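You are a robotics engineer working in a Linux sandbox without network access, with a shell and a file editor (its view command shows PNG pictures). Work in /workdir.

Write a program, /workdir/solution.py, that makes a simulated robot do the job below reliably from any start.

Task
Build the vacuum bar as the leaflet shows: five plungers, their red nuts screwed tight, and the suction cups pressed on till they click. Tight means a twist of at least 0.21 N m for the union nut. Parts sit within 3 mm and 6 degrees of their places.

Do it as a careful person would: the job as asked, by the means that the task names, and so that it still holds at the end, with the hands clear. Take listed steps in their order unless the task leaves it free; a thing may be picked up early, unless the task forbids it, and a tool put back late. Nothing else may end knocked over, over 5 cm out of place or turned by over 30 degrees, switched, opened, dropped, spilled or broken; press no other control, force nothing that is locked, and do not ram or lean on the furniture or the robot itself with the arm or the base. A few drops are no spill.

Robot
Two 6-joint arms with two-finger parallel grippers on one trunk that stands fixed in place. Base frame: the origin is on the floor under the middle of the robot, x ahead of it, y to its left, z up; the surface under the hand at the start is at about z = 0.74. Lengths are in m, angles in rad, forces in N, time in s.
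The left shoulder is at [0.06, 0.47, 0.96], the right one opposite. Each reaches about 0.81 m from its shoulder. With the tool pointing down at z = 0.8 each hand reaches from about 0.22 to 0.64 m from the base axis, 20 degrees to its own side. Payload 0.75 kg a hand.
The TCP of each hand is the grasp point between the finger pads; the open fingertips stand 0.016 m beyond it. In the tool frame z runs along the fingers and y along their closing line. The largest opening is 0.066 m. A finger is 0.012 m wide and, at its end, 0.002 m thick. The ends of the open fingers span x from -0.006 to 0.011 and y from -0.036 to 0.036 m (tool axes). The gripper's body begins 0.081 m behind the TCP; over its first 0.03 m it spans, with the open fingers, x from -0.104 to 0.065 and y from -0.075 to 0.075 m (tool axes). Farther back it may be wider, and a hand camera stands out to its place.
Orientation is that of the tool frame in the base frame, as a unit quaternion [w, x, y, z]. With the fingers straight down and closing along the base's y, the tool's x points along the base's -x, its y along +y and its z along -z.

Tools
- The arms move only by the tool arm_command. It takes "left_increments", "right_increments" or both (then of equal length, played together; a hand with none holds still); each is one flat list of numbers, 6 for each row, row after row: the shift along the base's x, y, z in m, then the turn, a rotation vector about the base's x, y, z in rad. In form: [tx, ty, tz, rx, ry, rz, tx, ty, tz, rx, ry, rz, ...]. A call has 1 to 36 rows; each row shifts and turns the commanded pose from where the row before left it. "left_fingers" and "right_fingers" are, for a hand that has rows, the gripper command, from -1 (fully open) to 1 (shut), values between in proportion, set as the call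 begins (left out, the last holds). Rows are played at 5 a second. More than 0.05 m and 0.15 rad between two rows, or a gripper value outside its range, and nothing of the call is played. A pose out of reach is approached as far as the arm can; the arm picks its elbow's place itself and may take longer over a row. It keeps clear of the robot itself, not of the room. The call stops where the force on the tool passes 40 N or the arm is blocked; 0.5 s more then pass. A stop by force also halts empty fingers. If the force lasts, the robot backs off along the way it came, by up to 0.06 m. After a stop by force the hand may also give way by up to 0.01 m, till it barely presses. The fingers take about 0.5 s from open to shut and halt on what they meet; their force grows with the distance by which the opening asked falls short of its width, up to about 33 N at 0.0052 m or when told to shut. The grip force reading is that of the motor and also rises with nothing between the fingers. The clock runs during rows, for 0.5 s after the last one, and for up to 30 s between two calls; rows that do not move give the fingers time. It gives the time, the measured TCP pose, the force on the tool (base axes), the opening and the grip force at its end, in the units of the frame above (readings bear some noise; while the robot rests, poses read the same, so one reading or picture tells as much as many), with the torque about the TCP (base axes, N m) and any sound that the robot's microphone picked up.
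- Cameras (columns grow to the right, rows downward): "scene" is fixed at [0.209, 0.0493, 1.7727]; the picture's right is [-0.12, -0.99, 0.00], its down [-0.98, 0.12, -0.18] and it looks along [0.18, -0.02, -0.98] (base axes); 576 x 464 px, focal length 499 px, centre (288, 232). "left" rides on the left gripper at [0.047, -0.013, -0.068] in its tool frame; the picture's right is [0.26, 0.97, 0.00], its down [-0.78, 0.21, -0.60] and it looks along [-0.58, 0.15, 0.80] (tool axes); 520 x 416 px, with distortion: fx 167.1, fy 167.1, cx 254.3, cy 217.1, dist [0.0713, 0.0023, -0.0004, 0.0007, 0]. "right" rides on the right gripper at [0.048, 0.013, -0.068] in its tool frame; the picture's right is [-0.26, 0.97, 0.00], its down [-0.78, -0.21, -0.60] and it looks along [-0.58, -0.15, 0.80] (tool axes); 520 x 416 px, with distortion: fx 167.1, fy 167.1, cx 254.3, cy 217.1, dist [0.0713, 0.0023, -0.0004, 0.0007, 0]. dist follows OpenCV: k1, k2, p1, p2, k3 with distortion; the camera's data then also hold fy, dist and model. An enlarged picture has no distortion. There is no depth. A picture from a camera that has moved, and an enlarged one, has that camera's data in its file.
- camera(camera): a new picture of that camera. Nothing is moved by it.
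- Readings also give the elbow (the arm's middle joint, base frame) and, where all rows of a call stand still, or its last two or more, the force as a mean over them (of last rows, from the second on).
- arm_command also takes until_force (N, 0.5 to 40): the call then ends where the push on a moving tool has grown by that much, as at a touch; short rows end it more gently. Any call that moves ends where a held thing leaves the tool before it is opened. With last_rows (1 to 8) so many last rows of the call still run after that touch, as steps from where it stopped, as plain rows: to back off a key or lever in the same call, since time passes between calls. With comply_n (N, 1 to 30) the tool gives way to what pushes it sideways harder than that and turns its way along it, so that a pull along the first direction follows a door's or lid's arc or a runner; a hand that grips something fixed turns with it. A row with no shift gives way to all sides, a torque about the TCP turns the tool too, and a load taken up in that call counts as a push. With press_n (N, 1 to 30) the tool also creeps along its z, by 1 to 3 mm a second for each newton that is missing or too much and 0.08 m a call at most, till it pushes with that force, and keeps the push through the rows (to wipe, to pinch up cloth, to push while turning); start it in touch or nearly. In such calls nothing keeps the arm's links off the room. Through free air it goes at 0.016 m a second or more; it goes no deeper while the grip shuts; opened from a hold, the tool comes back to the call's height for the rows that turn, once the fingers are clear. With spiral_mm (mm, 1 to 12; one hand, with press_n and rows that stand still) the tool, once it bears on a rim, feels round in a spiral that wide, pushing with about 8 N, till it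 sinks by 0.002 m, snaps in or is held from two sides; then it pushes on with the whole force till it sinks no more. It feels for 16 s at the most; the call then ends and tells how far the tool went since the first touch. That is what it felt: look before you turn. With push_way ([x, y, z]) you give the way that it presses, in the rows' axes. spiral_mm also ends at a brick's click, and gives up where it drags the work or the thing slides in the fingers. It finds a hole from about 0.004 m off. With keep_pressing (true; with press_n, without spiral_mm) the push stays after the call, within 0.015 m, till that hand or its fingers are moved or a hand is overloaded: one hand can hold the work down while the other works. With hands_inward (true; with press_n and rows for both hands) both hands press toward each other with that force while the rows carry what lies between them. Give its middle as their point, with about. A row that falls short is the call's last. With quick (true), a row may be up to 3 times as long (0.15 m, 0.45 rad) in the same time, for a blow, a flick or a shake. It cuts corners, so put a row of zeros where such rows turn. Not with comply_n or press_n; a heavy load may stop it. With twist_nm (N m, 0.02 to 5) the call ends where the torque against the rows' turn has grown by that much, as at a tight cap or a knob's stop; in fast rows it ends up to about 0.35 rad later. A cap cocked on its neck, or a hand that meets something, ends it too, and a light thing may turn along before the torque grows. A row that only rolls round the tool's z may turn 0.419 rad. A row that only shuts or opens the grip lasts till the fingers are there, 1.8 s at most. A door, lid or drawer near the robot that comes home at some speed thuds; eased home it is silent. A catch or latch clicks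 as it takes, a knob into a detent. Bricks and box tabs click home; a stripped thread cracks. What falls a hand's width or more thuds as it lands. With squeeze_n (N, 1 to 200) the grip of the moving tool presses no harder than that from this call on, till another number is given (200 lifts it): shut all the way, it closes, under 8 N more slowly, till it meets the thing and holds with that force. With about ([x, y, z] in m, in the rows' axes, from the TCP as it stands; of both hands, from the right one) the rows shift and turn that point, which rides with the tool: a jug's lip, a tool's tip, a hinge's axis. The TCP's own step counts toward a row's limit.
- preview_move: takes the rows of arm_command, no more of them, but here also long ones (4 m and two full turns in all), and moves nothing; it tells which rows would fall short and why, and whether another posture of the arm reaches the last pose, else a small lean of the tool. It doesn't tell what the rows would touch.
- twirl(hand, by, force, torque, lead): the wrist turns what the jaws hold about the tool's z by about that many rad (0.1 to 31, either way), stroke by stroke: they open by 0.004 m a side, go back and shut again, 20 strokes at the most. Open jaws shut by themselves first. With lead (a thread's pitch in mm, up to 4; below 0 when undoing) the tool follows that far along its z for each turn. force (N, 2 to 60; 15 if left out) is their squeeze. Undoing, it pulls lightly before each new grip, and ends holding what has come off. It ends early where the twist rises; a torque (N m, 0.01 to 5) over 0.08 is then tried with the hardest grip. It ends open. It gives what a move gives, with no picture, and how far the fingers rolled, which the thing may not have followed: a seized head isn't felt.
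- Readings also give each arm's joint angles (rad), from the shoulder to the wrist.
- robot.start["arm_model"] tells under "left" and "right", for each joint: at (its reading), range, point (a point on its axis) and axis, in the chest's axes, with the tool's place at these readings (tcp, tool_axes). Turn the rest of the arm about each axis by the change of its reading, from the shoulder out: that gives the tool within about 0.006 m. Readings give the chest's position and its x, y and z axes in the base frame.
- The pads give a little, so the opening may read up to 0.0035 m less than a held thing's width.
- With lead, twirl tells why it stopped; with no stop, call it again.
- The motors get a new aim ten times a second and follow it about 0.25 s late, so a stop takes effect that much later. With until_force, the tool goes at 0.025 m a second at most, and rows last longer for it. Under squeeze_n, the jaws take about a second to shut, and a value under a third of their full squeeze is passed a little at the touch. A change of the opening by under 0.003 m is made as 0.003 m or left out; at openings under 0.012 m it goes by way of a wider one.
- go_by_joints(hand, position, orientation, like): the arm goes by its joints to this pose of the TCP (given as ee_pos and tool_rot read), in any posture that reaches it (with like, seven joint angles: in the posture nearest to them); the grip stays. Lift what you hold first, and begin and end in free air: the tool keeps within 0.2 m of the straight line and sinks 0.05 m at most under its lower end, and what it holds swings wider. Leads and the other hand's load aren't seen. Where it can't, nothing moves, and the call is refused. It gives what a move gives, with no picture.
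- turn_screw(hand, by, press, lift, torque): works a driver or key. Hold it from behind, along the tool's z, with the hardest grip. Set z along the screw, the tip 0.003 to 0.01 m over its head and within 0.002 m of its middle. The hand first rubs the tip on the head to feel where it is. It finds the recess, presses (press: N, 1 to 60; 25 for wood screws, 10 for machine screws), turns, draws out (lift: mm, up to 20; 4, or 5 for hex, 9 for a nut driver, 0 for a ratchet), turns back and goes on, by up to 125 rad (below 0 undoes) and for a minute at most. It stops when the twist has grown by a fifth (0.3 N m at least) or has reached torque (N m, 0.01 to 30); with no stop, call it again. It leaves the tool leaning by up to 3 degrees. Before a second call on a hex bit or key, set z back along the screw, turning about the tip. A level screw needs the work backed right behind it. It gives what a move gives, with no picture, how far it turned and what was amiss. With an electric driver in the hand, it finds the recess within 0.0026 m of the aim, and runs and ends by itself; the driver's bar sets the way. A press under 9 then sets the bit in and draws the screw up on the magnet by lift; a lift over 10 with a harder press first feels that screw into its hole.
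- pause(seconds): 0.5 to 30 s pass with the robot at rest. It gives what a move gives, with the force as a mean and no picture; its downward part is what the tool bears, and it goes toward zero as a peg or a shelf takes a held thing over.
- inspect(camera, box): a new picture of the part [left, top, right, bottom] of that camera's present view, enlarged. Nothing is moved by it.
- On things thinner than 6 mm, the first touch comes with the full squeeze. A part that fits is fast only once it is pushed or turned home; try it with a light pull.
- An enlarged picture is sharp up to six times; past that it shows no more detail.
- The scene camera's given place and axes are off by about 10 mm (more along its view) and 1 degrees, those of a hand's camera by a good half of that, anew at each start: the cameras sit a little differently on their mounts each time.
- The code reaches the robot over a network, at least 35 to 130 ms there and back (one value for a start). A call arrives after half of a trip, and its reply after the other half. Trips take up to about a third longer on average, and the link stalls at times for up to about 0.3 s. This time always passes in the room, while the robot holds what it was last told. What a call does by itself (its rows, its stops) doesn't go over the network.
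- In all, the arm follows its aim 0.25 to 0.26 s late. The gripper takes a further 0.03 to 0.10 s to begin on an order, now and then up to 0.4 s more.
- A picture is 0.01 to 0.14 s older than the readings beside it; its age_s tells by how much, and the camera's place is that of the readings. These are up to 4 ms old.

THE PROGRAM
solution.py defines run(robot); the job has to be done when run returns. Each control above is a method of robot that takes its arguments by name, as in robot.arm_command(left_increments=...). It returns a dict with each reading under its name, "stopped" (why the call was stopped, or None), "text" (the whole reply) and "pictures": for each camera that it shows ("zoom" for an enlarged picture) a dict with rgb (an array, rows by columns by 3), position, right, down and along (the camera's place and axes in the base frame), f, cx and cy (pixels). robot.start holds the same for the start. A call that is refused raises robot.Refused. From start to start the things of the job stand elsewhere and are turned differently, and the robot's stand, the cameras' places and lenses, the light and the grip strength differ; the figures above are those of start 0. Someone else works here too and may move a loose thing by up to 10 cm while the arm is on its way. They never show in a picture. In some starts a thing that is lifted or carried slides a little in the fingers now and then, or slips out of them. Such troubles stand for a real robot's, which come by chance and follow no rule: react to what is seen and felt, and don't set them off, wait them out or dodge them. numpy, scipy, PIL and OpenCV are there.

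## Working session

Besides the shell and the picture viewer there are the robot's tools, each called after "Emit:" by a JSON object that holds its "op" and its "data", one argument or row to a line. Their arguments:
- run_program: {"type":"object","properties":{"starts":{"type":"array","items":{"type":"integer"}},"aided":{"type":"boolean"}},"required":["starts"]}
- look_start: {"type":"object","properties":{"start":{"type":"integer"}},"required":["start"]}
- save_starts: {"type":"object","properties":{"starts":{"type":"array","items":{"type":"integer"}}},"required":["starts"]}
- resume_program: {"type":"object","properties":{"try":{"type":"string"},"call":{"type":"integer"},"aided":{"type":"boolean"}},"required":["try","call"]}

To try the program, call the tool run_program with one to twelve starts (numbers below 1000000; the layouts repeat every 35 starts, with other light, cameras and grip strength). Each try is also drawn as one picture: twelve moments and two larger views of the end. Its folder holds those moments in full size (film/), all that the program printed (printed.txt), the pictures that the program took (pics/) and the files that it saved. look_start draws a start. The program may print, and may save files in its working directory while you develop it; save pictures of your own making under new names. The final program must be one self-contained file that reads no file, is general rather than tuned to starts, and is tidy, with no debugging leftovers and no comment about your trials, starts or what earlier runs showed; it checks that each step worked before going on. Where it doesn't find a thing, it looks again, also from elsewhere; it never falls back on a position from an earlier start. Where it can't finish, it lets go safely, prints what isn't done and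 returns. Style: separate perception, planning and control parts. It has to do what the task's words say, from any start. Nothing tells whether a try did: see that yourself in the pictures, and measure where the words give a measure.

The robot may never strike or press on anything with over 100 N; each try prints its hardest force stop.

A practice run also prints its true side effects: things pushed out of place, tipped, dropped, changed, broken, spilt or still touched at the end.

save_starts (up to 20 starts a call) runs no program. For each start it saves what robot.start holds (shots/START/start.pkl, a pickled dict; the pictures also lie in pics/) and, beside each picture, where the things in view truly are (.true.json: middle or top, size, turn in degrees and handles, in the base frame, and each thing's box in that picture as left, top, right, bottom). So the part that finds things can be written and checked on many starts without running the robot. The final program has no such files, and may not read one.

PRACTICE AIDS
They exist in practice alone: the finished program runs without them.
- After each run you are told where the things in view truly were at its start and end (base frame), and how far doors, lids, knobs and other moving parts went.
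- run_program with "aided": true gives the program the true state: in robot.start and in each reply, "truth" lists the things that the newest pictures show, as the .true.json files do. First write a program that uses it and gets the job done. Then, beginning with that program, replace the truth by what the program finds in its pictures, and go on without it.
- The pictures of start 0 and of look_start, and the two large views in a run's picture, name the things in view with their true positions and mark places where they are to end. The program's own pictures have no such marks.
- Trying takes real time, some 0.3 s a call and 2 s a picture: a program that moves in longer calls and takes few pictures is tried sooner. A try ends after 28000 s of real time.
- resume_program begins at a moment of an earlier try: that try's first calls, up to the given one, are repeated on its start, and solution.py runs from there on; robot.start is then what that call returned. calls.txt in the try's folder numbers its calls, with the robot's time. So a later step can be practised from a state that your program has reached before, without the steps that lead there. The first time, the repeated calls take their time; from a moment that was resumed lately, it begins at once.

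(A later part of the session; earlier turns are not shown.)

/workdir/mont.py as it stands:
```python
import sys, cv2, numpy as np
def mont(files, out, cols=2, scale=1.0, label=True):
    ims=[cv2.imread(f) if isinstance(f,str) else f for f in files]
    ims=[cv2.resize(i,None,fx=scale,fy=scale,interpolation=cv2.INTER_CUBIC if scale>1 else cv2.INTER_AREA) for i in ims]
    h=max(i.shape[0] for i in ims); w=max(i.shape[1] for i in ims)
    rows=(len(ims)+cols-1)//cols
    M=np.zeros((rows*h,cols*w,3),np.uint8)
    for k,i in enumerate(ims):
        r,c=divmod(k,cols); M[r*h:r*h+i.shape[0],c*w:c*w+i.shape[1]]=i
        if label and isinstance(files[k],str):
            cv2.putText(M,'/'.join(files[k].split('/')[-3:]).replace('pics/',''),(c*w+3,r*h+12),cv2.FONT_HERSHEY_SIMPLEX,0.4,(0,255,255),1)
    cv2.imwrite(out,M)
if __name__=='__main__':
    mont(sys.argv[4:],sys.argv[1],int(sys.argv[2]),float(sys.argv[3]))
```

```bash
cd /workdir && cat src/a_base.py src/b_view.py src/c_shapes.py src/d_dims.py
```

```text
"""Builds the vacuum bar: five plungers, five union nuts, five suction cups.

Parts of this file: geometry, perception, estimation, planning, control, job.
Lengths are in metres and angles in radians unless a name says otherwise.
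"""
import itertools

import cv2
import numpy as np
from scipy.spatial.transform import Rotation

MM = 0.001
DEG = np.pi / 180
UP = np.array([0.0, 0.0, 1.0])
HANDS = ("left", "right")
TABLE_Z = 0.74
SOCKET_FOOT_Z = TABLE_Z + 50 * MM
SOCKET_PITCH = 70 * MM
MAX_GAP = 66 * MM


# ======================================================================
# Geometry
# ======================================================================

def unit(v):
    v = np.asarray(v, float)
    return v / np.maximum(np.linalg.norm(v, axis=-1, keepdims=True), 1e-12)


def length(v):
    return float(np.linalg.norm(v))


def cross(a, b):
    return np.array([a[1] * b[2] - a[2] * b[1], a[2] * b[0] - a[0] * b[2], a[0] * b[1] - a[1] * b[0]])


def rot(vector):
    """Rotation matrix of a rotation vector."""
    return cv2.Rodrigues(np.asarray(vector, float))[0]


def rotvec(matrix):
    return Rotation.from_matrix(matrix).as_rotvec()


def rot_between(a, b):
    """The smallest rotation that takes direction a to direction b."""
    axis = cross(a, b)
    return rot(unit(axis) * np.arctan2(length(axis), np.dot(a, b)))


def angle_between(a, b):
    return float(np.arctan2(length(cross(a, b)), np.dot(a, b)))


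def wrap(angle):
    return (angle + np.pi) % (2 * np.pi) - np.pi


def heading(azimuth):
    return np.array([np.cos(azimuth), np.sin(azimuth), 0.0])


def across(axis):
    """Two unit vectors at right angles to the axis and to each other."""
    first = unit(cross(axis, np.eye(3)[np.argmin(np.abs(axis))]))
    return first, cross(axis, first)


class Pose:
    """A rigid placement: position p and axes R (as columns)."""

    def __init__(self, p, R):
        self.p, self.R = np.asarray(p, float), np.asarray(R, float)

    def __matmul__(self, other):
        return Pose(self.p + self.R @ other.p, self.R @ other.R)

    def inverse(self):
        return Pose(-self.R.T @ self.p, self.R.T)

    def out(self, points):
        """Points given in this frame, in the outer frame."""
        return np.asarray(points) @ self.R.T + self.p

    def into(self, points):
        """Points given in the outer frame, in this frame."""
        return (np.asarray(points) - self.p) @ self.R

    def shifted(self, step):
        return Pose(self.p + step, self.R)

    def turned(self, vector, about):
        turn = rot(vector)
        return Pose(about + turn @ (self.p - about), turn @ self.R)

    def nudged(self, change):
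        """Shifted by change[:3] and turned by change[3:], both in its own axes."""
        return self @ Pose(change[:3], rot(change[3:]))

    def step_to(self, other):
        return np.r_[other.p - self.p, rotvec(other.R @ self.R.T)]

    def toward(self, other, share):
        step = self.step_to(other) * share
        return Pose(self.p + step[:3], rot(step[3:]) @ self.R)


# ======================================================================
# Perception: pictures and edges
# ======================================================================

class View:
    """One picture with its camera. Pixel coordinates are array indices."""

    def __init__(self, picture):
        self.rgb = np.asarray(picture["rgb"], np.uint8)
        self.size = np.array(self.rgb.shape[1::-1])
        self.f = float(picture["f"])
        self.centre = np.array([picture["cx"], picture["cy"]], float) - 0.5
        self.dist = np.asarray(picture.get("dist", np.zeros(5)), float)
        axes = np.array([picture["right"], picture["down"], picture["along"]]).T
        self.read_pose = Pose(picture["position"], Rotation.from_matrix(axes).as_matrix())
        self.smooth = cv2.GaussianBlur(self.rgb.astype(np.float32), (0, 0), 0.9)
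        self.tone = 2 * np.sqrt(100 * (self.smooth + 8))  # evens out edges in light and shade

    def project(self, points):
        """Pixels of points that are given in the camera's frame."""
        points = np.asarray(points, float)
        xy = points[..., :2] / np.maximum(points[..., 2:], 1e-4)
        if self.dist.any():
            k1, k2, p1, p2 = self.dist[:4]
            x, y = xy[..., :1], xy[..., 1:]
            r2 = np.minimum(x * x + y * y, 9.0)
            skew = [2 * p1 * x * y + p2 * (r2 + 2 * x * x), p1 * (r2 + 2 * y * y) + 2 * p2 * x * y]
            xy = xy * (1 + k1 * r2 + k2 * r2 * r2) + np.concatenate(skew, -1)
        return xy * self.f + self.centre

    def ray(self, pixel):
        """Unit ray through a pixel, in the camera's frame."""
        xy = (np.asarray(pixel, float) - self.centre) / self.f
        if self.dist.any():
            xy = cv2.undistortPoints(xy.reshape(1, 1, 2), np.eye(3), self.dist).ravel()
        return unit(np.r_[xy, 1.0])

    def contains(self, pixels, margin=2):
        return np.all((pixels >= margin) & (pixels <= self.size - 1 - margin), axis=-1)

    @staticmethod
    def sample(image, pixels):
        grid = np.asarray(pixels, np.float32)
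        grid = grid.reshape(len(grid), -1, 2)
        values = cv2.remap(image, grid, None, cv2.INTER_LINEAR, borderMode=cv2.BORDER_REPLICATE)
        return values.reshape(np.shape(pixels)[:-1] + image.shape[2:])

    def edges(self, pixels, normals, reach, rising=False):
        """Offset along each normal to the nearest clear edge, and that edge's strength."""
        steps = np.arange(-reach - 1.0, reach + 1.01, 0.5)
        colours = self.sample(self.tone, pixels[:, None] + steps[:, None] * normals[:, None])
        change = colours[:, 2:] - colours[:, :-2]
        slope = np.maximum(change.sum(-1), 0) / 3 ** 0.5 if rising else np.linalg.norm(change, axis=-1)
        before, here, after = slope[:, :-2], slope[:, 1:-1], slope[:, 2:]
        peaks = (here >= before) & (here > after)
        merit = peaks * np.sqrt(here) * np.exp(-(steps[2:-2] / reach) ** 2)
        best = np.arange(len(pixels)), merit.argmax(1)
        bend = np.minimum(before[best] - 2 * here[best] + after[best], -1e-6)
        offset = steps[2:-2][best[1]] + 0.25 * np.clip((before[best] - after[best]) / bend, -1, 1)
        return offset, here[best] * peaks[best]


def robust_weights(residuals, scale):
    return 1 / (1 + (residuals / scale) ** 2) ** 2


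# ======================================================================
# Perception: the round parts and their outlines
# ======================================================================

class Shape:
    """A body of revolution, given as (radius, height) corners in millimetres.

    Rims are the circles (radius, height) that show as edges; flanks are the
    stretches (radius, height, radius, height) that show against the background.
    """
    CELL = 0.1 * MM

    def __init__(self, name, corners, rims, flanks, mark):
        self.name = name
        self.rims = np.array(rims, float) * MM
        self.flanks = np.array(flanks, float) * MM
        self.mark = mark * MM  # height of the point that a picture tells best
        corners = np.array(corners, float) * MM
        self.radius, self.height = corners.max(0)
        solid = np.zeros((int(self.height / self.CELL) + 21, int(self.radius / self.CELL) + 21), np.uint8)
        cv2.fillPoly(solid, [np.round(corners / self.CELL + [0, 10]).astype(np.int32)], 1)
        self.solid = cv2.erode(solid, np.ones((7, 7), np.uint8)).astype(bool)

    def blocks(self, points, eye):
        """Which points the body hides from the eye (all in the body's frame)."""
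        reach = np.arange(0.4, 60, 0.5)[:, None] * MM
        along = points[:, None] + reach * unit(eye - points)[:, None]
        row = np.clip(np.round(along[..., 2] / self.CELL + 10), 0, self.solid.shape[0] - 1).astype(int)
        column = np.minimum(np.hypot(along[..., 0], along[..., 1]) / self.CELL, self.solid.shape[1] - 1).astype(int)
        return self.solid[row, column].any(1)

    def outline(self, eye, spacing):
        """Points and tangents of the edges that the eye sees, in the body's frame."""
        points, tangents = [], []
        for radius, height in self.rims:
            turn = np.linspace(0, 2 * np.pi, int(2 * np.pi * radius / spacing) + 4, endpoint=False)
            points.append(np.c_[radius * np.cos(turn), radius * np.sin(turn), np.full(len(turn), height)])
            tangents.append(np.c_[-np.sin(turn), np.cos(turn), 0 * turn])
        for r0, z0, r1, z1 in self.flanks:
            grazing = (r0 + (r1 - r0) / (z1 - z0) * (eye[2] - z0)) / max(np.hypot(eye[0], eye[1]), 1e-6)
            if abs(grazing) >= 1:
                continue
            count = int((z1 - z0) * np.hypot(eye[0], eye[1]) / length(eye) / spacing) + 1
            share = (np.arange(count)[:, None] + 0.5) / count
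            for side in (-1, 1):
                outward = heading(np.arctan2(eye[1], eye[0]) + side * np.arccos(grazing))
                low, high = r0 * outward + z0 * UP, r1 * outward + z1 * UP
                points.append(low + share * (high - low))
                tangents.append(np.tile(unit(high - low), (count, 1)))
        points, tangents = np.vstack(points), np.vstack(tangents)
        seen = ~self.blocks(points, eye)
        return points[seen], tangents[seen]


class Body:
    """A shape at a place: the middle of its foot and the direction of its axis."""

    def __init__(self, shape, foot, axis=UP):
        self.shape, self.foot, self.axis = shape, np.asarray(foot, float), unit(axis)

    @classmethod
    def at_mark(cls, shape, mark, axis=UP):
        return cls(shape, mark - shape.mark * unit(axis), axis)

    def point(self, height):
        return self.foot + height * self.axis

    @property
    def mark(self):
        return self.point(self.shape.mark)

    @property
    def frame(self):
        return Pose(self.foot, np.c_[np.transpose(across(self.axis)), self.axis])

    def seen_from(self, pose):
        return Body(self.shape, pose.into(self.foot), self.axis @ pose.R)

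    def placed_by(self, pose):
        return Body(self.shape, pose.out(self.foot), pose.R @ self.axis)

    def hides(self, points):
        """Which points it hides from an eye at the origin."""
        frame = self.frame
        eye, local = frame.into(np.zeros(3)), frame.into(points)
        rays = unit(eye - local)
        skip = np.maximum(np.sum((self.shape.height / 2 * UP - local) * rays, 1) - 30 * MM, 0)
        return self.shape.blocks(local + skip[:, None] * rays, eye)


PLUNGER = Shape(
    "plunger",
    corners=[(0, 0), (5, 0), (6, 1), (6, 16), (9, 16), (9, 18), (8.2, 19), (5.5, 19), (5.5, 38), (6, 38),
             (6, 49.3), (5.3, 50), (4, 50), (4, 57), (3, 58), (0, 58)],
    rims=[(6, 1), (9, 16.5), (9, 18), (6, 38), (6, 49.3), (4, 50), (4, 57)],
    flanks=[(6, 1, 6, 16), (6, 38, 6, 49.3), (4, 50, 4, 57)], mark=42)
NUT = Shape(
    "nut",
    corners=[(10, 0), (14.7, 0), (14.7, 14), (6.5, 14), (6.5, 11), (10, 11)],
    rims=[(14.7, 0), (14.7, 14), (6.5, 14)],
    flanks=[(14.7, 0, 14.7, 14)], mark=12)
CUP = Shape(
    "cup",
    corners=[(0, 0), (9, 0), (9, 9), (13, 11), (9.5, 13.5), (13, 16), (9.5, 19), (15, 24.5), (15, 25), (4, 21), (0, 21)],
    rims=[(9, 0), (13, 11), (13, 16), (15, 24.7), (4, 21)],
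    flanks=[(9, 0, 9, 9), (10, 19.5, 15, 24.5)], mark=20)
SOCKET = Shape(
    "socket",
    corners=[(6.5, 0), (10, 0), (10, 16), (6.5, 16)],
    rims=[(10, 0), (10, 16), (6.5, 16)],
    flanks=[(10, 0, 10, 16)], mark=14)
```

```bash
cd /workdir && cat src/e_fit.py dev.py kin.py explib.py
```

```text
class Outline:
    """The edges of a body (given in the camera's frame) as they fall in a view."""

    def __init__(self, view, body, hidden=None):
        frame = body.frame
        self.pixel_size = length(body.mark) / view.f
        points, tangents = body.shape.outline(frame.into(np.zeros(3)), max(1.5 * self.pixel_size, 0.7 * MM))
        points = frame.out(points)
        pixels = view.project(points)
        along = unit(view.project(points + 1e-4 * tangents @ frame.R.T) - pixels)
        keep = view.contains(pixels) & (points[:, 2] > 0.01)
        if hidden is not None:
            keep &= ~hidden(points)
        self.share = keep.mean()
        self.points, self.pixels = points[keep], pixels[keep]
        self.normals = np.c_[along[:, 1], -along[:, 0]][keep]


class Fit:
    """A body fitted in the camera's frame, with the share of its outline that found an edge."""

    def __init__(self, body, score, share, information):
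        self.body, self.score, self.share, self.information = body, score, share, information


def edge_response(view, pixels, normals, shifts, blur):
    """Mean strength of well-directed edges under an outline, for each of some shifts."""
    low = np.maximum(pixels.min(0) + shifts.min(0) - 4, 0).astype(int)
    high = np.minimum(pixels.max(0) + shifts.max(0) + 5, view.size).astype(int)
    patch = cv2.GaussianBlur(view.tone[low[1]:high[1], low[0]:high[0]], (0, 0), blur)
    gx, gy = (cv2.Sobel(patch, cv2.CV_32F, *order) * (1 + blur) / 8 for order in ((1, 0), (0, 1)))
    xx, yy, xy = (gx * gx).sum(-1), (gy * gy).sum(-1), (gx * gy).sum(-1)
    field = np.dstack([xx - yy, 2 * xy]) / (xx + yy + 12.0 ** 2)[..., None]
    doubled = np.c_[normals[:, 0] ** 2 - normals[:, 1] ** 2, 2 * normals[:, 0] * normals[:, 1]]
    values = view.sample(field, pixels[None] + shifts[:, None] - low)
    return np.einsum("spk,pk->s", values, doubled) / len(pixels)


def search_body(view, body, reach, depth_reach=0.0, hidden=None):
    """Moves a body across and along the line of sight to where its outline best meets edges."""
    best, depth = (-np.inf, body), length(body.mark)
    steps = min(int(depth_reach / depth / 0.03), 5)
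    for scale in 1 + 0.03 * np.arange(-steps, steps + 1):
        mark = body.mark * scale
        outline = Outline(view, Body.at_mark(body.shape, mark, body.axis), hidden)
        if len(outline.points) < 12:
            continue
        stride = max(1.0, 0.45 * MM / outline.pixel_size)
        count = min(int(reach / outline.pixel_size / stride) + 1, 36)
        shifts = np.mgrid[-count:count + 1, -count:count + 1].reshape(2, -1).T * stride
        shifts = shifts[np.hypot(*shifts.T) <= count * stride]
        thin = slice(None, None, len(outline.points) // 120 + 1)
        response = edge_response(view, outline.pixels[thin], outline.normals[thin], shifts, 0.6 * stride)
        if response.max() > best[0]:
            ray = view.ray(view.project(mark) + shifts[response.argmax()])
            best = response.max(), Body.at_mark(body.shape, ray * mark[2] / ray[2], body.axis)
    return best[1]


def fit_body(view, body, depth_spread, lean_spread=0.0, hidden=None, first_reach=0.9 * MM):
    """Draws a body's outline onto the edges of a view. None if too little of it shows."""
    shape, mark, axis = body.shape, body.mark, body.axis
    sight = unit(mark)
    prior = np.zeros((6, 6))
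    prior[:3, :3] = np.outer(sight, sight) / depth_spread ** 2 + np.eye(3) / 0.02 ** 2
    prior[3:, 3:] = np.eye(3) / max(lean_spread, 1e-5) ** 2
    for reach in np.r_[np.geomspace(first_reach, 0.35 * MM, 5), 0.35 * MM]:
        outline = Outline(view, Body.at_mark(shape, mark, axis), hidden)
        if len(outline.points) < 12:
            return None
        reach = max(reach / outline.pixel_size, 1.5)
        offset, strength = view.edges(outline.pixels, outline.normals, reach)
        pull = np.stack([np.sum((view.project(outline.points + 1e-5 * way) - outline.pixels) * outline.normals, 1)
                         for way in np.eye(3)], 1) / 1e-5
        slopes = np.c_[pull, np.cross(outline.points - mark, pull)]
        trust = strength ** 2 / (strength ** 2 + 5.0 ** 2)
        gone = np.r_[mark - body.mark, rotvec(rot_between(body.axis, axis))]
        step = np.zeros(6)
        for scale in (1.5, 0.8, 0.6):
            weights = trust * robust_weights(offset - slopes @ step, scale * reach) / (0.8 * reach) ** 2
            information = slopes.T * weights @ slopes
            step = np.linalg.solve(information + prior, slopes.T @ (weights * offset) - prior @ gone)
        mark, axis = mark + step[:3], rot(step[3:]) @ axis
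    score = np.mean(trust * robust_weights(offset - slopes @ step, 0.7 * reach))
    return Fit(Body.at_mark(shape, mark, axis), float(score), outline.share, information)


def finger_corners(gap, side, back=35):
    """Corners of a finger's last stretch (back millimetres long) in the tool's frame."""
    corners = [(x, side * (y + gap / 2 / MM), 16 - depth)
               for depth in (0, back)
               for x in (-1.86 - 0.345 * depth, 8.01 + 0.204 * depth)
               for y in (0.03 + 0.092 * depth, 1.59 + 0.432 * depth)]
    return np.array(corners) * MM


def finger_shadow(mount, gap):
    """A test for the points (camera's frame) that lie behind the fingers."""
    hulls = []
    for side in (-1, 1):
        corners = mount.into(finger_corners(gap, side, back=55))
        flat = corners[:, :2] / corners[:, 2:]
        hulls.append(flat[cv2.convexHull(flat.astype(np.float32), returnPoints=False).ravel()])

    def hidden(points):
        flat = points[:, :2] / np.maximum(points[:, 2:], 1e-4)
        result = np.zeros(len(points), bool)
        for hull in hulls:
            along = unit(np.roll(hull, -1, 0) - hull)
            outside = (flat[:, None] - hull) * np.c_[along[:, 1], -along[:, 0]]
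            result |= outside.sum(-1).max(1) < 0.006
        return result

    return hidden


def finger_outline(mount, gap):
    """Points and tangents along the outline of both fingertips, in the tool's frame."""
    points, tangents = [], []
    for side in (-1, 1):
        corners = finger_corners(gap, side)
        seen = mount.into(corners)
        hull = cv2.convexHull((seen[:, :2] / seen[:, 2:]).astype(np.float32), returnPoints=False).ravel()
        for first, second in zip(hull, np.roll(hull, -1)):
            if min(first, second) < 4:
                edge = corners[second] - corners[first]
                count = int(np.sqrt(length(edge) / MM) * 2.2)
                points += [corners[first] + edge * (k + 0.7) / (count + 0.4) for k in range(count)]
                tangents += [unit(edge)] * count
    return np.array(points), np.array(tangents)


def fit_mount(shots, nominal):
    """The camera's true place on the hand, from (view, opening) pairs that show the fingers.

    Returns the change from the nominal mount, its information matrix and a score.
    """
    change = np.zeros(6)
    prior = np.diag(1 / np.r_[[7 * MM] * 3, [0.5 * DEG] * 3] ** 2)
    widest = min(view.f for view, _ in shots)
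    for reach in (0.16, 0.12, 0.08, 0.05, 0.03, 0.02, 0.012, 0.008, 0.005, 0.005, 0.005):
        information, pull, scores = np.zeros((6, 6)), np.zeros(6), []
        mount = nominal.nudged(change)
        for view, gap in shots:
            if reach > 0.04 and view.f > widest:
                continue
            points, tangents = finger_outline(mount, gap)
            pixels = view.project(mount.into(points))
            along = unit(view.project(mount.into(points + 1e-4 * tangents)) - pixels)
            normals = np.c_[along[:, 1], -along[:, 0]]
            span = max(reach * view.f, 1.5)
            offset, strength = view.edges(pixels, normals, span, rising=True)
            dark = view.sample(view.smooth, pixels + (offset[:, None] - 2.5) * normals).max(-1) < 95
            inside = view.contains(pixels, 3)
            weights = inside * dark * (strength > 6) * robust_weights(offset, 0.8 * span)
            slopes = np.stack([np.sum((view.project(nominal.nudged(change + 1e-5 * way).into(points)) - pixels)
                                      * normals, 1) for way in np.eye(6)], 1) / 1e-5
            information += slopes.T * weights @ slopes / (0.3 * span) ** 2
            pull += slopes.T @ (weights * offset) / (0.3 * span) ** 2
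            scores.append(weights.sum() / max(inside.sum(), 1))
        change = change + np.linalg.solve(information + prior, pull - prior @ change)
    return change, information, min(scores)


import glob,pickle,json,time
for f in sorted(glob.glob('/workdir/src/[a-y]_*.py')): exec(compile(open(f).read(),f,'exec'))
np.set_printoptions(precision=2,suppress=True,linewidth=200)
from mont import mont
def draw(view,bodies,hidden=None,crop=True,size=460,gain=0.75):
    px=[Outline(view,b,hidden).pixels for b in bodies]; A=np.vstack(px) if px else np.zeros((0,2))
    if crop and len(A): c=(A.min(0)+A.max(0))/2; r=(A.max(0)-A.min(0)).max()*0.6+6
    else: c=view.size/2; r=view.size.max()/2
    s=size/2/r; M=np.array([[s,0,size/2-s*c[0]],[0,s,size/2-s*c[1]]])
    im=cv2.warpAffine((255*(view.rgb[...,::-1]/255.)**gain).astype(np.uint8),M,(size,size),flags=cv2.INTER_CUBIC)
    for p in A*s+M[:,2]: cv2.circle(im,tuple(np.round(p*16).astype(int)),14,(255,0,255),-1,cv2.LINE_AA,4)
    return im
import numpy as np
from scipy.spatial.transform import Rotation as Rot
IDX=[0,1,3,4,5,6]
def rv(v): return Rot.from_rotvec(v).as_matrix()
def logR(R): return Rot.from_matrix(R).as_rotvec()
def quat2R(q): return Rot.from_quat([q[1],q[2],q[3],q[0]]).as_matrix()
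class Kin:
    def __init__(s,start,h):
        m=start['arm_model'][h]; o=np.array([0,0,0.96])
        s.q0=np.array(m['at'])[IDX]; s.P=np.array(m['point'])[IDX]+o
        s.A=np.array(m['axis'])[IDX]; s.A/=np.linalg.norm(s.A,axis=1)[:,None]
        s.tcp=np.array(m['tcp'])+o; s.R0=Rot.from_matrix(np.array(m['tool_axes']).T).as_matrix()
    def fk(s,q,jac=False):
        R=np.eye(3); t=np.zeros(3); P=[];A=[]
        for i in range(6):
            P.append(R@s.P[i]+t); A.append(R@s.A[i])
            Ri=rv(s.A[i]*(q[i]-s.q0[i])); t=R@(s.P[i]-Ri@s.P[i])+t; R=R@Ri
        p=R@s.tcp+t; Rt=R@s.R0
        if not jac: return p,Rt
        A=np.array(A); J=np.vstack([np.cross(A,p-np.array(P)).T,A.T]); return p,Rt,J
    def ik(s,p,R,q):
        q=np.array(q,float)
        for i in range(30):
            a,B,J=s.fk(q,True); e=np.r_[p-a,logR(R@B.T)]
            if abs(e).max()<1e-7: break
            q+=np.linalg.solve(J.T@J+1e-8*np.eye(6),J.T@e)
        return q
import numpy as np, pickle, time
from scipy.spatial.transform import Rotation as Rot
def quat2R(q): return Rot.from_quat([q[1],q[2],q[3],q[0]]).as_matrix()
DOWN=np.array([[-1,0,0],[0,1,0],[0,0,-1.]])
def Rz(a): return Rot.from_rotvec([0,0,a]).as_matrix()
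class X:
    def __init__(s,robot):
        s.r=robot; s.last=robot.start; s.log=[('start',{},robot.start)]
        s.cmd={h:[np.array(s.last[h+'_ee_pos']),quat2R(s.last[h+'_tool_rot'])] for h in ('left','right')}
    def call(s,name,**kw):
        t0=time.time()
        r=getattr(s.r,name)(**kw)
        s.log.append((name,kw,r))
        if 'left_ee_pos' in r: s.last=r
        s.dt=time.time()-t0
        return r
    def pos(s,h): return np.array(s.last[h+'_ee_pos'])
    def R(s,h): return quat2R(s.last[h+'_tool_rot'])
    def show(s,h,tag=''):
        r=s.last
        e=s.pos(h)-s.cmd[h][0]; er=Rot.from_matrix(s.R(h)@s.cmd[h][1].T).as_rotvec(degrees=True)
        print(f"[{len(s.log)-1}] {tag} t={r['t']} pos={r[h+'_ee_pos']} err_mm={np.round(e*1000,1)} err_deg={np.round(er,1)} F={r[h+'_contact_force']} T={r[h+'_wrist_torque']} gap={r[h+'_finger_gap']} gf={r[h+'_finger_force']} stop={r['stopped']} real={s.dt:.1f} pics={list(r.get('pictures',{}))}")
    def move(s,h,p=None,R=None,step=0.04,grip=None,still=0,tag='',**kw):
        p0,R0=s.cmd[h]
        p=p0 if p is None else np.array(p,float); R=R0 if R is None else R
        d=p-p0; w=Rot.from_matrix(R@R0.T).as_rotvec()
        n=int(max(1,np.ceil(np.linalg.norm(d)/step-1e-9),np.ceil(np.linalg.norm(w)/0.14)))
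        rows=[np.r_[d,w]/n]*n+[np.zeros(6)]*still
        a={h+'_increments':[float(v) for r in rows for v in r]}
        if grip is not None: a[h+'_fingers']=grip
        r=s.call('arm_command',**a,**kw)
        s.cmd[h]=[p,R]
        s.show(h,tag)
        return r
    def save(s): pickle.dump(s.log,open('log.pkl','wb'))
def Ry(a): return Rot.from_rotvec([0,a,0]).as_matrix()
def Rx(a): return Rot.from_rotvec([a,0,0]).as_matrix()
import cv2
def proj(pic,P):
    Rm=np.array([pic['right'],pic['down'],pic['along']]); c=(np.asarray(P,float)-pic['position'])@Rm.T
    xy=c[...,:2]/c[...,2:3]
    if 'dist' in pic:
        k=pic['dist']; r2=(xy**2).sum(-1,keepdims=True); x=xy[...,:1]; y=xy[...,1:]
        xy=xy*(1+k[0]*r2+k[1]*r2*r2)+np.concatenate([2*k[2]*x*y+k[3]*(r2+2*x*x),k[2]*(r2+2*y*y)+2*k[3]*x*y],-1)
    return xy*pic['f']+[pic['cx'],pic['cy']]
def zoom_at(x,h,P,mag):
    pic=x.call('camera',camera=h)['pictures'][h]
    u,v=proj(pic,P); w=520/mag/2; hh=416/mag/2
    u=np.clip(u,w,520-w); v=np.clip(v,hh,416-hh)
    return x.call('inspect',camera=h,box=[int(u-w),int(v-hh),int(u+w),int(v+hh)])
```

```bash
cd /workdir && cat an_cal.py an_pose.py an_dims2.py; ls shots/0 shots/0/pics; cat shots/0/pics/*scene.true.json | head -c 5000
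```

```text
from an_pose import *
def grav(K,q):
    # gravity levers: torque of unit masses at elbow, wrist, hand about each joint
    R=np.eye(3); t=np.zeros(3); P=[];A=[]
    for i in range(6):
        P.append(R@K.P[i]+t); A.append(R@K.A[i]); Ri=rv(K.A[i]*(q[i]-K.q0[i])); t=R@(K.P[i]-Ri@K.P[i])+t; R=R@Ri
    tcp=R@K.tcp+t; Rt=R@K.R0
    M=[(1,0.8,(P[1]+P[2])/2),(2,0.6,(P[2]+P[4])/2),(3,0.3,P[4]),(5,0.7,tcp+Rt@[-0.015,0,-0.11])]
    return np.array([sum(m*A[j]@np.cross(c-P[j],[0,0,-9.81]) for k,m,c in M if k>=j) for j in range(6)])
for run in ['004_start0','004_start4','004_start12']:
    st,out=data(run)
    for h in ('right','left'):
        O=[o for o in out if o['h']==h and len(o['P'])>=5 and o['res']<0.75]
        if len(O)<6: continue
        K=Kin(st,h); ids={}
        for o in O:
            o['g']=grav(K,o['q']); o['fk']=K.fk(o['q']); o['ids']=[ids.setdefault(tuple(p),len(ids)) for p in o['P']]
        def res(x,mode):
            r=[]
            for o in O:
                dq=x[:6]+(x[12:18]*o['g'] if mode>0 else 0)
                p,R=K.fk(o['q']+dq); dR=R@o['fk'][1].T; 
                tp=o['p']+p-o['fk'][0]; tR=dR@o['R']
                cpos=tp+tR@(o['R'].T@(o['pic']['position']-o['p'])+x[6:9]); Rm=o['Rm']@o['R']@rv(x[9:12]).T@tR.T
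                r.append((proj(o['pic'],o['P']+x[18:].reshape(-1,3)[o['ids']],cpos,Rm)-o['U']).ravel()/0.4)
            return np.r_[np.concatenate(r),x[:6]/0.03,x[6:9]/0.005,x[9:12]/0.012,x[12:18]/0.02,x[18:]/0.0005]
        for mode in (0,1):
            s=least_squares(res,np.zeros(18+3*len(ids)),args=(mode,),loss='soft_l1',x_scale=0.01); n=len(s.x); r=s.fun[:-n]*0.4
            print(run,h,len(O),mode,'rms px %.2f med %.2f'%(np.sqrt((r**2).mean()),np.median(abs(r))),'off deg',np.degrees(s.x[:6]),'cam',s.x[6:9]*1000,np.degrees(s.x[9:12]),'c',s.x[12:18]*1000)
        print('   single picture rms',np.mean([o['res'] for o in O]).round(2))
import pickle,numpy as np,cv2,sys
from kin import *
from scipy.optimize import least_squares
np.set_printoptions(precision=2,suppress=True,linewidth=200)
def proj(pic,P,pos,Rm):
    c=(P-pos)@Rm.T; xy=c[...,:2]/np.maximum(c[...,2:3],1e-3)
    k=pic['dist']; r2=(xy**2).sum(-1,keepdims=True); x=xy[...,:1]; y=xy[...,1:]
    xy=xy*(1+k[0]*r2+k[1]*r2*r2)+np.concatenate([2*k[2]*x*y+k[3]*(r2+2*x*x),k[2]*(r2+2*y*y)+2*k[3]*x*y],-1)
    return xy*pic['f']+[pic['cx'],pic['cy']]
def blobs(rgb):
    f=rgb.astype(float); r,g,b=f[...,0],f[...,1],f[...,2]; out={}
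    for n,m in (('union nut',(r>1.9*g)&(r>1.9*b)&(r>40)&(g<1.5*b+8)),('suction cup',(b>2.0*r)&(b>1.35*g)&(b>50))):
        cs,_=cv2.findContours(m.astype(np.uint8),cv2.RETR_EXTERNAL,cv2.CHAIN_APPROX_NONE); o=[]
        for c in cs:
            A=cv2.contourArea(c); hull=cv2.convexHull(c)
            if A<50 or A<0.9*cv2.contourArea(hull) or c.min()<2 or c[:,0,0].max()>517 or c[:,0,1].max()>413: continue
            M=cv2.moments(hull); o.append([M['m10']/M['m00']+.5,M['m01']/M['m00']+.5])
        out[n]=np.array(o).reshape(-1,2)
    return out
def data(run):
    L=pickle.load(open(f'runs/{run}/log.pkl','rb')); st=L[0][2]; T=st['truth']; out=[]
    for n,kw,r in L:
        if n=='arm_command': last=r
        if n=='camera' and kw['camera']!='scene':
            h=kw['camera']; pic=r['pictures'][h]; B=blobs(pic['rgb']); Rm=np.array([pic['right'],pic['down'],pic['along']]); pos=pic['position']
            x=np.zeros(6)
            for thr in (22,8,3):
                P=[];U=[]
                for t in T:
                    if t['name'] in B and len(B[t['name']]):
                        c=np.array(t['centre'])+[0,0,0.002*(t['name']=='suction cup')]
                        if (c-pos)@Rm[2]<0.03: continue
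                        d=np.linalg.norm(B[t['name']]-proj(pic,c,pos+x[:3],Rm@rv(x[3:]).T),axis=1)
                        if d.min()<thr: P.append(c);U.append(B[t['name']][d.argmin()])
                if len(P)<4: break
                P=np.array(P);U=np.array(U)
                s=least_squares(lambda x:np.r_[(proj(pic,P,pos+x[:3],Rm@rv(x[3:]).T)-U).ravel(),x[:3]*30],x,loss='soft_l1',f_scale=0.7); x=s.x
            if len(P)>=4: out.append(dict(h=h,q=np.array(last[h+'_joint angles'])[IDX],pic=pic,P=P,U=U,x=x,res=np.sqrt((s.fun**2).mean()),p=np.array(last[h+'_ee_pos']),R=quat2R(last[h+'_tool_rot']),Rm=Rm))
    return st,out
if __name__=='__main__':
  for run in sys.argv[1:]:
    st,out=data(run)
    for o in out:
        x=o['x']; dp=o['pic']['position']+x[:3]+rv(x[3:])@(o['p']-o['pic']['position'])-o['p']
        print(run[-3:],o['h'][0],len(o['P']),'%.1f'%o['res'],'q',o['q'],'dTCP',(dp*1000).round(0),'drot',np.degrees(x[3:]).round(1),'tool',np.degrees(o['R'].T@x[3:]).round(1))
exec(open('an_dims.py').read().split("if __name__")[0])
from scipy.optimize import least_squares
def mk(name,p):
    if name=='plunger':
        rs,z1,rf,zf0,zf1,rv_,zs0,zs1,rb,zb0,zb1,rt,zt,rk,rf2,zf2=p
        return Shape(name,[(0,0),(5,0),(rs,z1),(rs,zf0-.5),(rf,zf0),(rf,zf1),(rf2,zf2),(5.5,zf2),(5.5,zs0),(rv_,zs0),(rv_,zs1),(rk,zb0),(rb,zb0),(rb,zb1),(rt,zt),(0,zt)],[(rs,z1),(rf,zf0),(rf,zf1),(rf2,zf2),(rv_,zs0),(rv_,zs1),(rb,zb0),(rb,zb1),(rt,zt)],[(rs,z1,rs,zf0-.5),(rv_,zs0,rv_,zs1),(rb,zb0,rb,zb1)],42)
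    if name=='socket':
        r0,z0,r1,z1,ri,rt,zt=p
        return Shape(name,[(ri,z0),(r0,z0),(r0,zt),(rt,zt),(r1,z1),(ri,z1)],[(r0,z0),(rt,zt),(r1,z1),(ri,z1)],[(r0,z0,r0,zt),(rt,zt,rt,z1-1)],14)
    if name=='cup':
        r0,z0,r1,z1,r2,z2,r3,z3,ri,zi,z4,rn,zn,r4=p
        return Shape(name,[(0,z0),(r0,z0),(r0,z1-2),(r1,z1),(9.5,(z1+z2)/2),(r2,z2),(rn,zn),(r3,z3),(r4,z4),(ri,zi),(0,zi)],[(r0,z0),(r1,z1),(r2,z2),(r3,z3),(r4,z4),(ri,zi)],[(r0,z0,r0,z1-2),(rn,zn,r3,z3)],20)
    if name=='nut':
        r,z0,z1,ri=p
        return Shape(name,[(10,z0),(r,z0),(r,z1),(ri,z1),(ri,11),(10,11)],[(r,z0),(r,z1),(ri,z1)],[(r,z0,r,z1)],12)
INIT=dict(plunger=([6,1,9,16.5,18,6,38,49.3,4,50,57,3,58,5.3,8.2,19],[0.01,.5,.5,1,1,.5,1,1,.5,1,1,.5,0.01,.2,.5,1]),socket=([10,-4,9.7,16,6.5,10.2,6],[.01,1,0.5,.01,.5,.5,1]),
 cup=([9,0,13,12.5,13,17.5,15,24.3,3.6,22,25,9,20,14.5],[.5,.01,1,1,1,1,.3,.5,.5,1,.01,1,.2,.3]),nut=([14.7,0,14,6.5],[.01,.01,.5,.5]))
ims=[]
for name,(p0,sg) in INIT.items():
    p=np.array(p0,float); sh=mk(name,p); cs=[c for c in cases if c[1].name==name]
    bs=[search_body(v,init(v,sh,foot,px),0.004,0.02) for v,_,foot,px in cs]
    for it in range(10):
        sh=mk(name,p); H=np.diag(1/np.array(sg)**2); g=-H@(p-p0); sc=[]
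        for k,c in enumerate(cs):
            v=c[0]; f=fit_body(v,Body(sh,bs[k].foot,bs[k].axis),0.02,0.05,first_reach=0.001 if it<3 else 0.0005); b=bs[k]=f.body; sc.append(f.score)
            o=Outline(v,b); reach=max((0.8 if it<3 else 0.4)*MM/o.pixel_size,1.5); off,s=v.edges(o.pixels,o.normals,reach); w=s**2/(s**2+25)*robust_weights(off,0.7*reach)/(0.5*reach)**2
            pull=np.stack([np.sum((v.project(o.points+1e-5*e)-o.pixels)*o.normals,1) for e in np.eye(3)],1)/1e-5; Jp=np.c_[pull,np.cross(o.points-b.mark,pull)]
            loc=b.frame.into(o.points); rr=np.hypot(loc[:,0],loc[:,1]); zz=loc[:,2]; rad=unit(np.c_[loc[:,:2],0*rr])@b.frame.R.T; dr=(pull*rad).sum(1); dz=pull@b.axis; Js=[]
            for j in range(len(p)):
                s2=mk(name,p+0.01*np.eye(len(p))[j]); d=np.zeros(len(rr))
                for F,F2 in zip(sh.flanks,s2.flanks):
                    t=(zz-F[1])/(F[3]-F[1]); m=(abs(F[0]+t*(F[2]-F[0])-rr)<1e-6)&(t>0)&(t<1); D=(F2-F)/.01; d[m]=(dr*(D[0]+t*(D[2]-D[0]))+dz*(D[1]+t*(D[3]-D[1])))[m]
                for R_,R2 in zip(sh.rims,s2.rims):
                    m=np.hypot(rr-R_[0],zz-R_[1])<1e-6; D=(R2-R_)/.01; d[m]=(dr*D[0]+dz*D[1])[m]
                Js.append(d)
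            Js=np.array(Js).T; A_=Jp.T*w@Jp+np.diag([1e3]*3+[1e3]*3); Bm=Jp.T*w@Js
            H+=Js.T*w@Js-Bm.T@np.linalg.solve(A_,Bm); g+=Js.T@(w*off)-Bm.T@np.linalg.solve(A_,Jp.T@(w*off))
        p=p+np.linalg.solve(H,g)
    print(name,p.round(2).tolist(),np.round(sc,2))
    ims+=[draw(c[0],[b],size=380) for c,b in zip(cs,bs)]
mont([ims[i] for i in (5,7,9,11)],'tmp/a.png',4)
shots/0:
pics
start.pkl

shots/0/pics:
000_left.json
000_left.png
000_left.true.json
000_right.json
000_right.png
000_right.true.json
000_scene.json
000_scene.png
000_scene.true.json
{"time_s": 0.0, "things": [{"name": "vacuum bar", "centre": [0.444, 0.015, 0.773], "size": [0.366, 0.09, 0.066], "yaw": -87.0, "tilt": 0, "foot_top_z": [0.74, 0.806], "box": [232, 168, 380, 220]}, {"name": "spring plunger", "centre": [0.3, 0.062, 0.769], "size": [0.018, 0.018, 0.058], "yaw": -174.0, "tilt": 0, "foot_top_z": [0.74, 0.798], "box": [272, 270, 281, 279]}, {"name": "spring plunger", "centre": [0.621, 0.224, 0.769], "size": [0.018, 0.018, 0.058], "yaw": -70.0, "tilt": 0, "foot_top_z": [0.74, 0.798], "box": [175, 127, 185, 141]}, {"name": "spring plunger", "centre": [0.38, 0.322, 0.769], "size": [0.018, 0.018, 0.058], "yaw": 131.0, "tilt": 0, "foot_top_z": [0.74, 0.798], "box": [137, 248, 149, 258]}, {"name": "spring plunger", "centre": [0.669, 0.234, 0.769], "size": [0.018, 0.018, 0.058], "yaw": 10.0, "tilt": 0, "foot_top_z": [0.74, 0.798], "box": [168, 106, 179, 121]}, {"name": "spring plunger", "centre": [0.349, 0.181, 0.769], "size": [0.018, 0.018, 0.058], "yaw": 105.0, "tilt": 0, "foot_top_z": [0.74, 0.798]}, {"name": "union nut", "centre": [0.28, 0.189, 0.747], "size": [0.03, 0.029, 0.014], "yaw": 119.0, "tilt": 0, "foot_top_z": [0.74, 0.754], "box": [208, 286, 224, 301]}, {"name": "suction cup", "centre":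 [0.535, -0.317, 0.752], "size": [0.03, 0.03, 0.025], "yaw": 138.0, "tilt": 0, "foot_top_z": [0.74, 0.765]}, {"name": "union nut", "centre": [0.371, -0.33, 0.747], "size": [0.03, 0.029, 0.014], "yaw": 79.0, "tilt": 0, "foot_top_z": [0.74, 0.754]}, {"name": "suction cup", "centre": [0.289, -0.184, 0.752], "size": [0.03, 0.03, 0.025], "yaw": -104.0, "tilt": 0, "foot_top_z": [0.74, 0.765], "box": [390, 256, 405, 270]}, {"name": "union nut", "centre": [0.34, -0.065, 0.747], "size": [0.03, 0.029, 0.014], "yaw": 23.0, "tilt": 0, "foot_top_z": [0.74, 0.754], "box": [327, 240, 342, 255]}, {"name": "suction cup", "centre": [0.574, -0.185, 0.752], "size": [0.03, 0.03, 0.025], "yaw": 173.0, "tilt": 0, "foot_top_z": [0.74, 0.765], "box": [367, 124, 381, 139]}, {"name": "union nut", "centre": [0.314, -0.236, 0.747], "size": [0.03, 0.029, 0.014], "yaw": 9.0, "tilt": 0, "foot_top_z": [0.74, 0.754], "box": [410, 241, 426, 256]}, {"name": "suction cup", "centre": [0.571, 0.03, 0.752], "size": [0.03, 0.03, 0.025], "yaw": -174.0, "tilt": 0, "foot_top_z": [0.74, 0.765], "box": [267, 138, 281, 153]}, {"name": "union nut", "centre": [0.276, -0.333, 0.747], "size": [0.03, 0.029, 0.014], "yaw": -157.0, "tilt": 0, "foot_top_z": [0.74, 0.754], "box": [460, 252, 476, 268]}, {"name": "suction cup", "centre": [0.551, -0.102, 0.752], "size": [0.03, 0.03, 0.025], "yaw": 20.0, "tilt": 0, "foot_top_z": [0.74, 0.765], "box": [330, 139, 344, 154]}]}
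```

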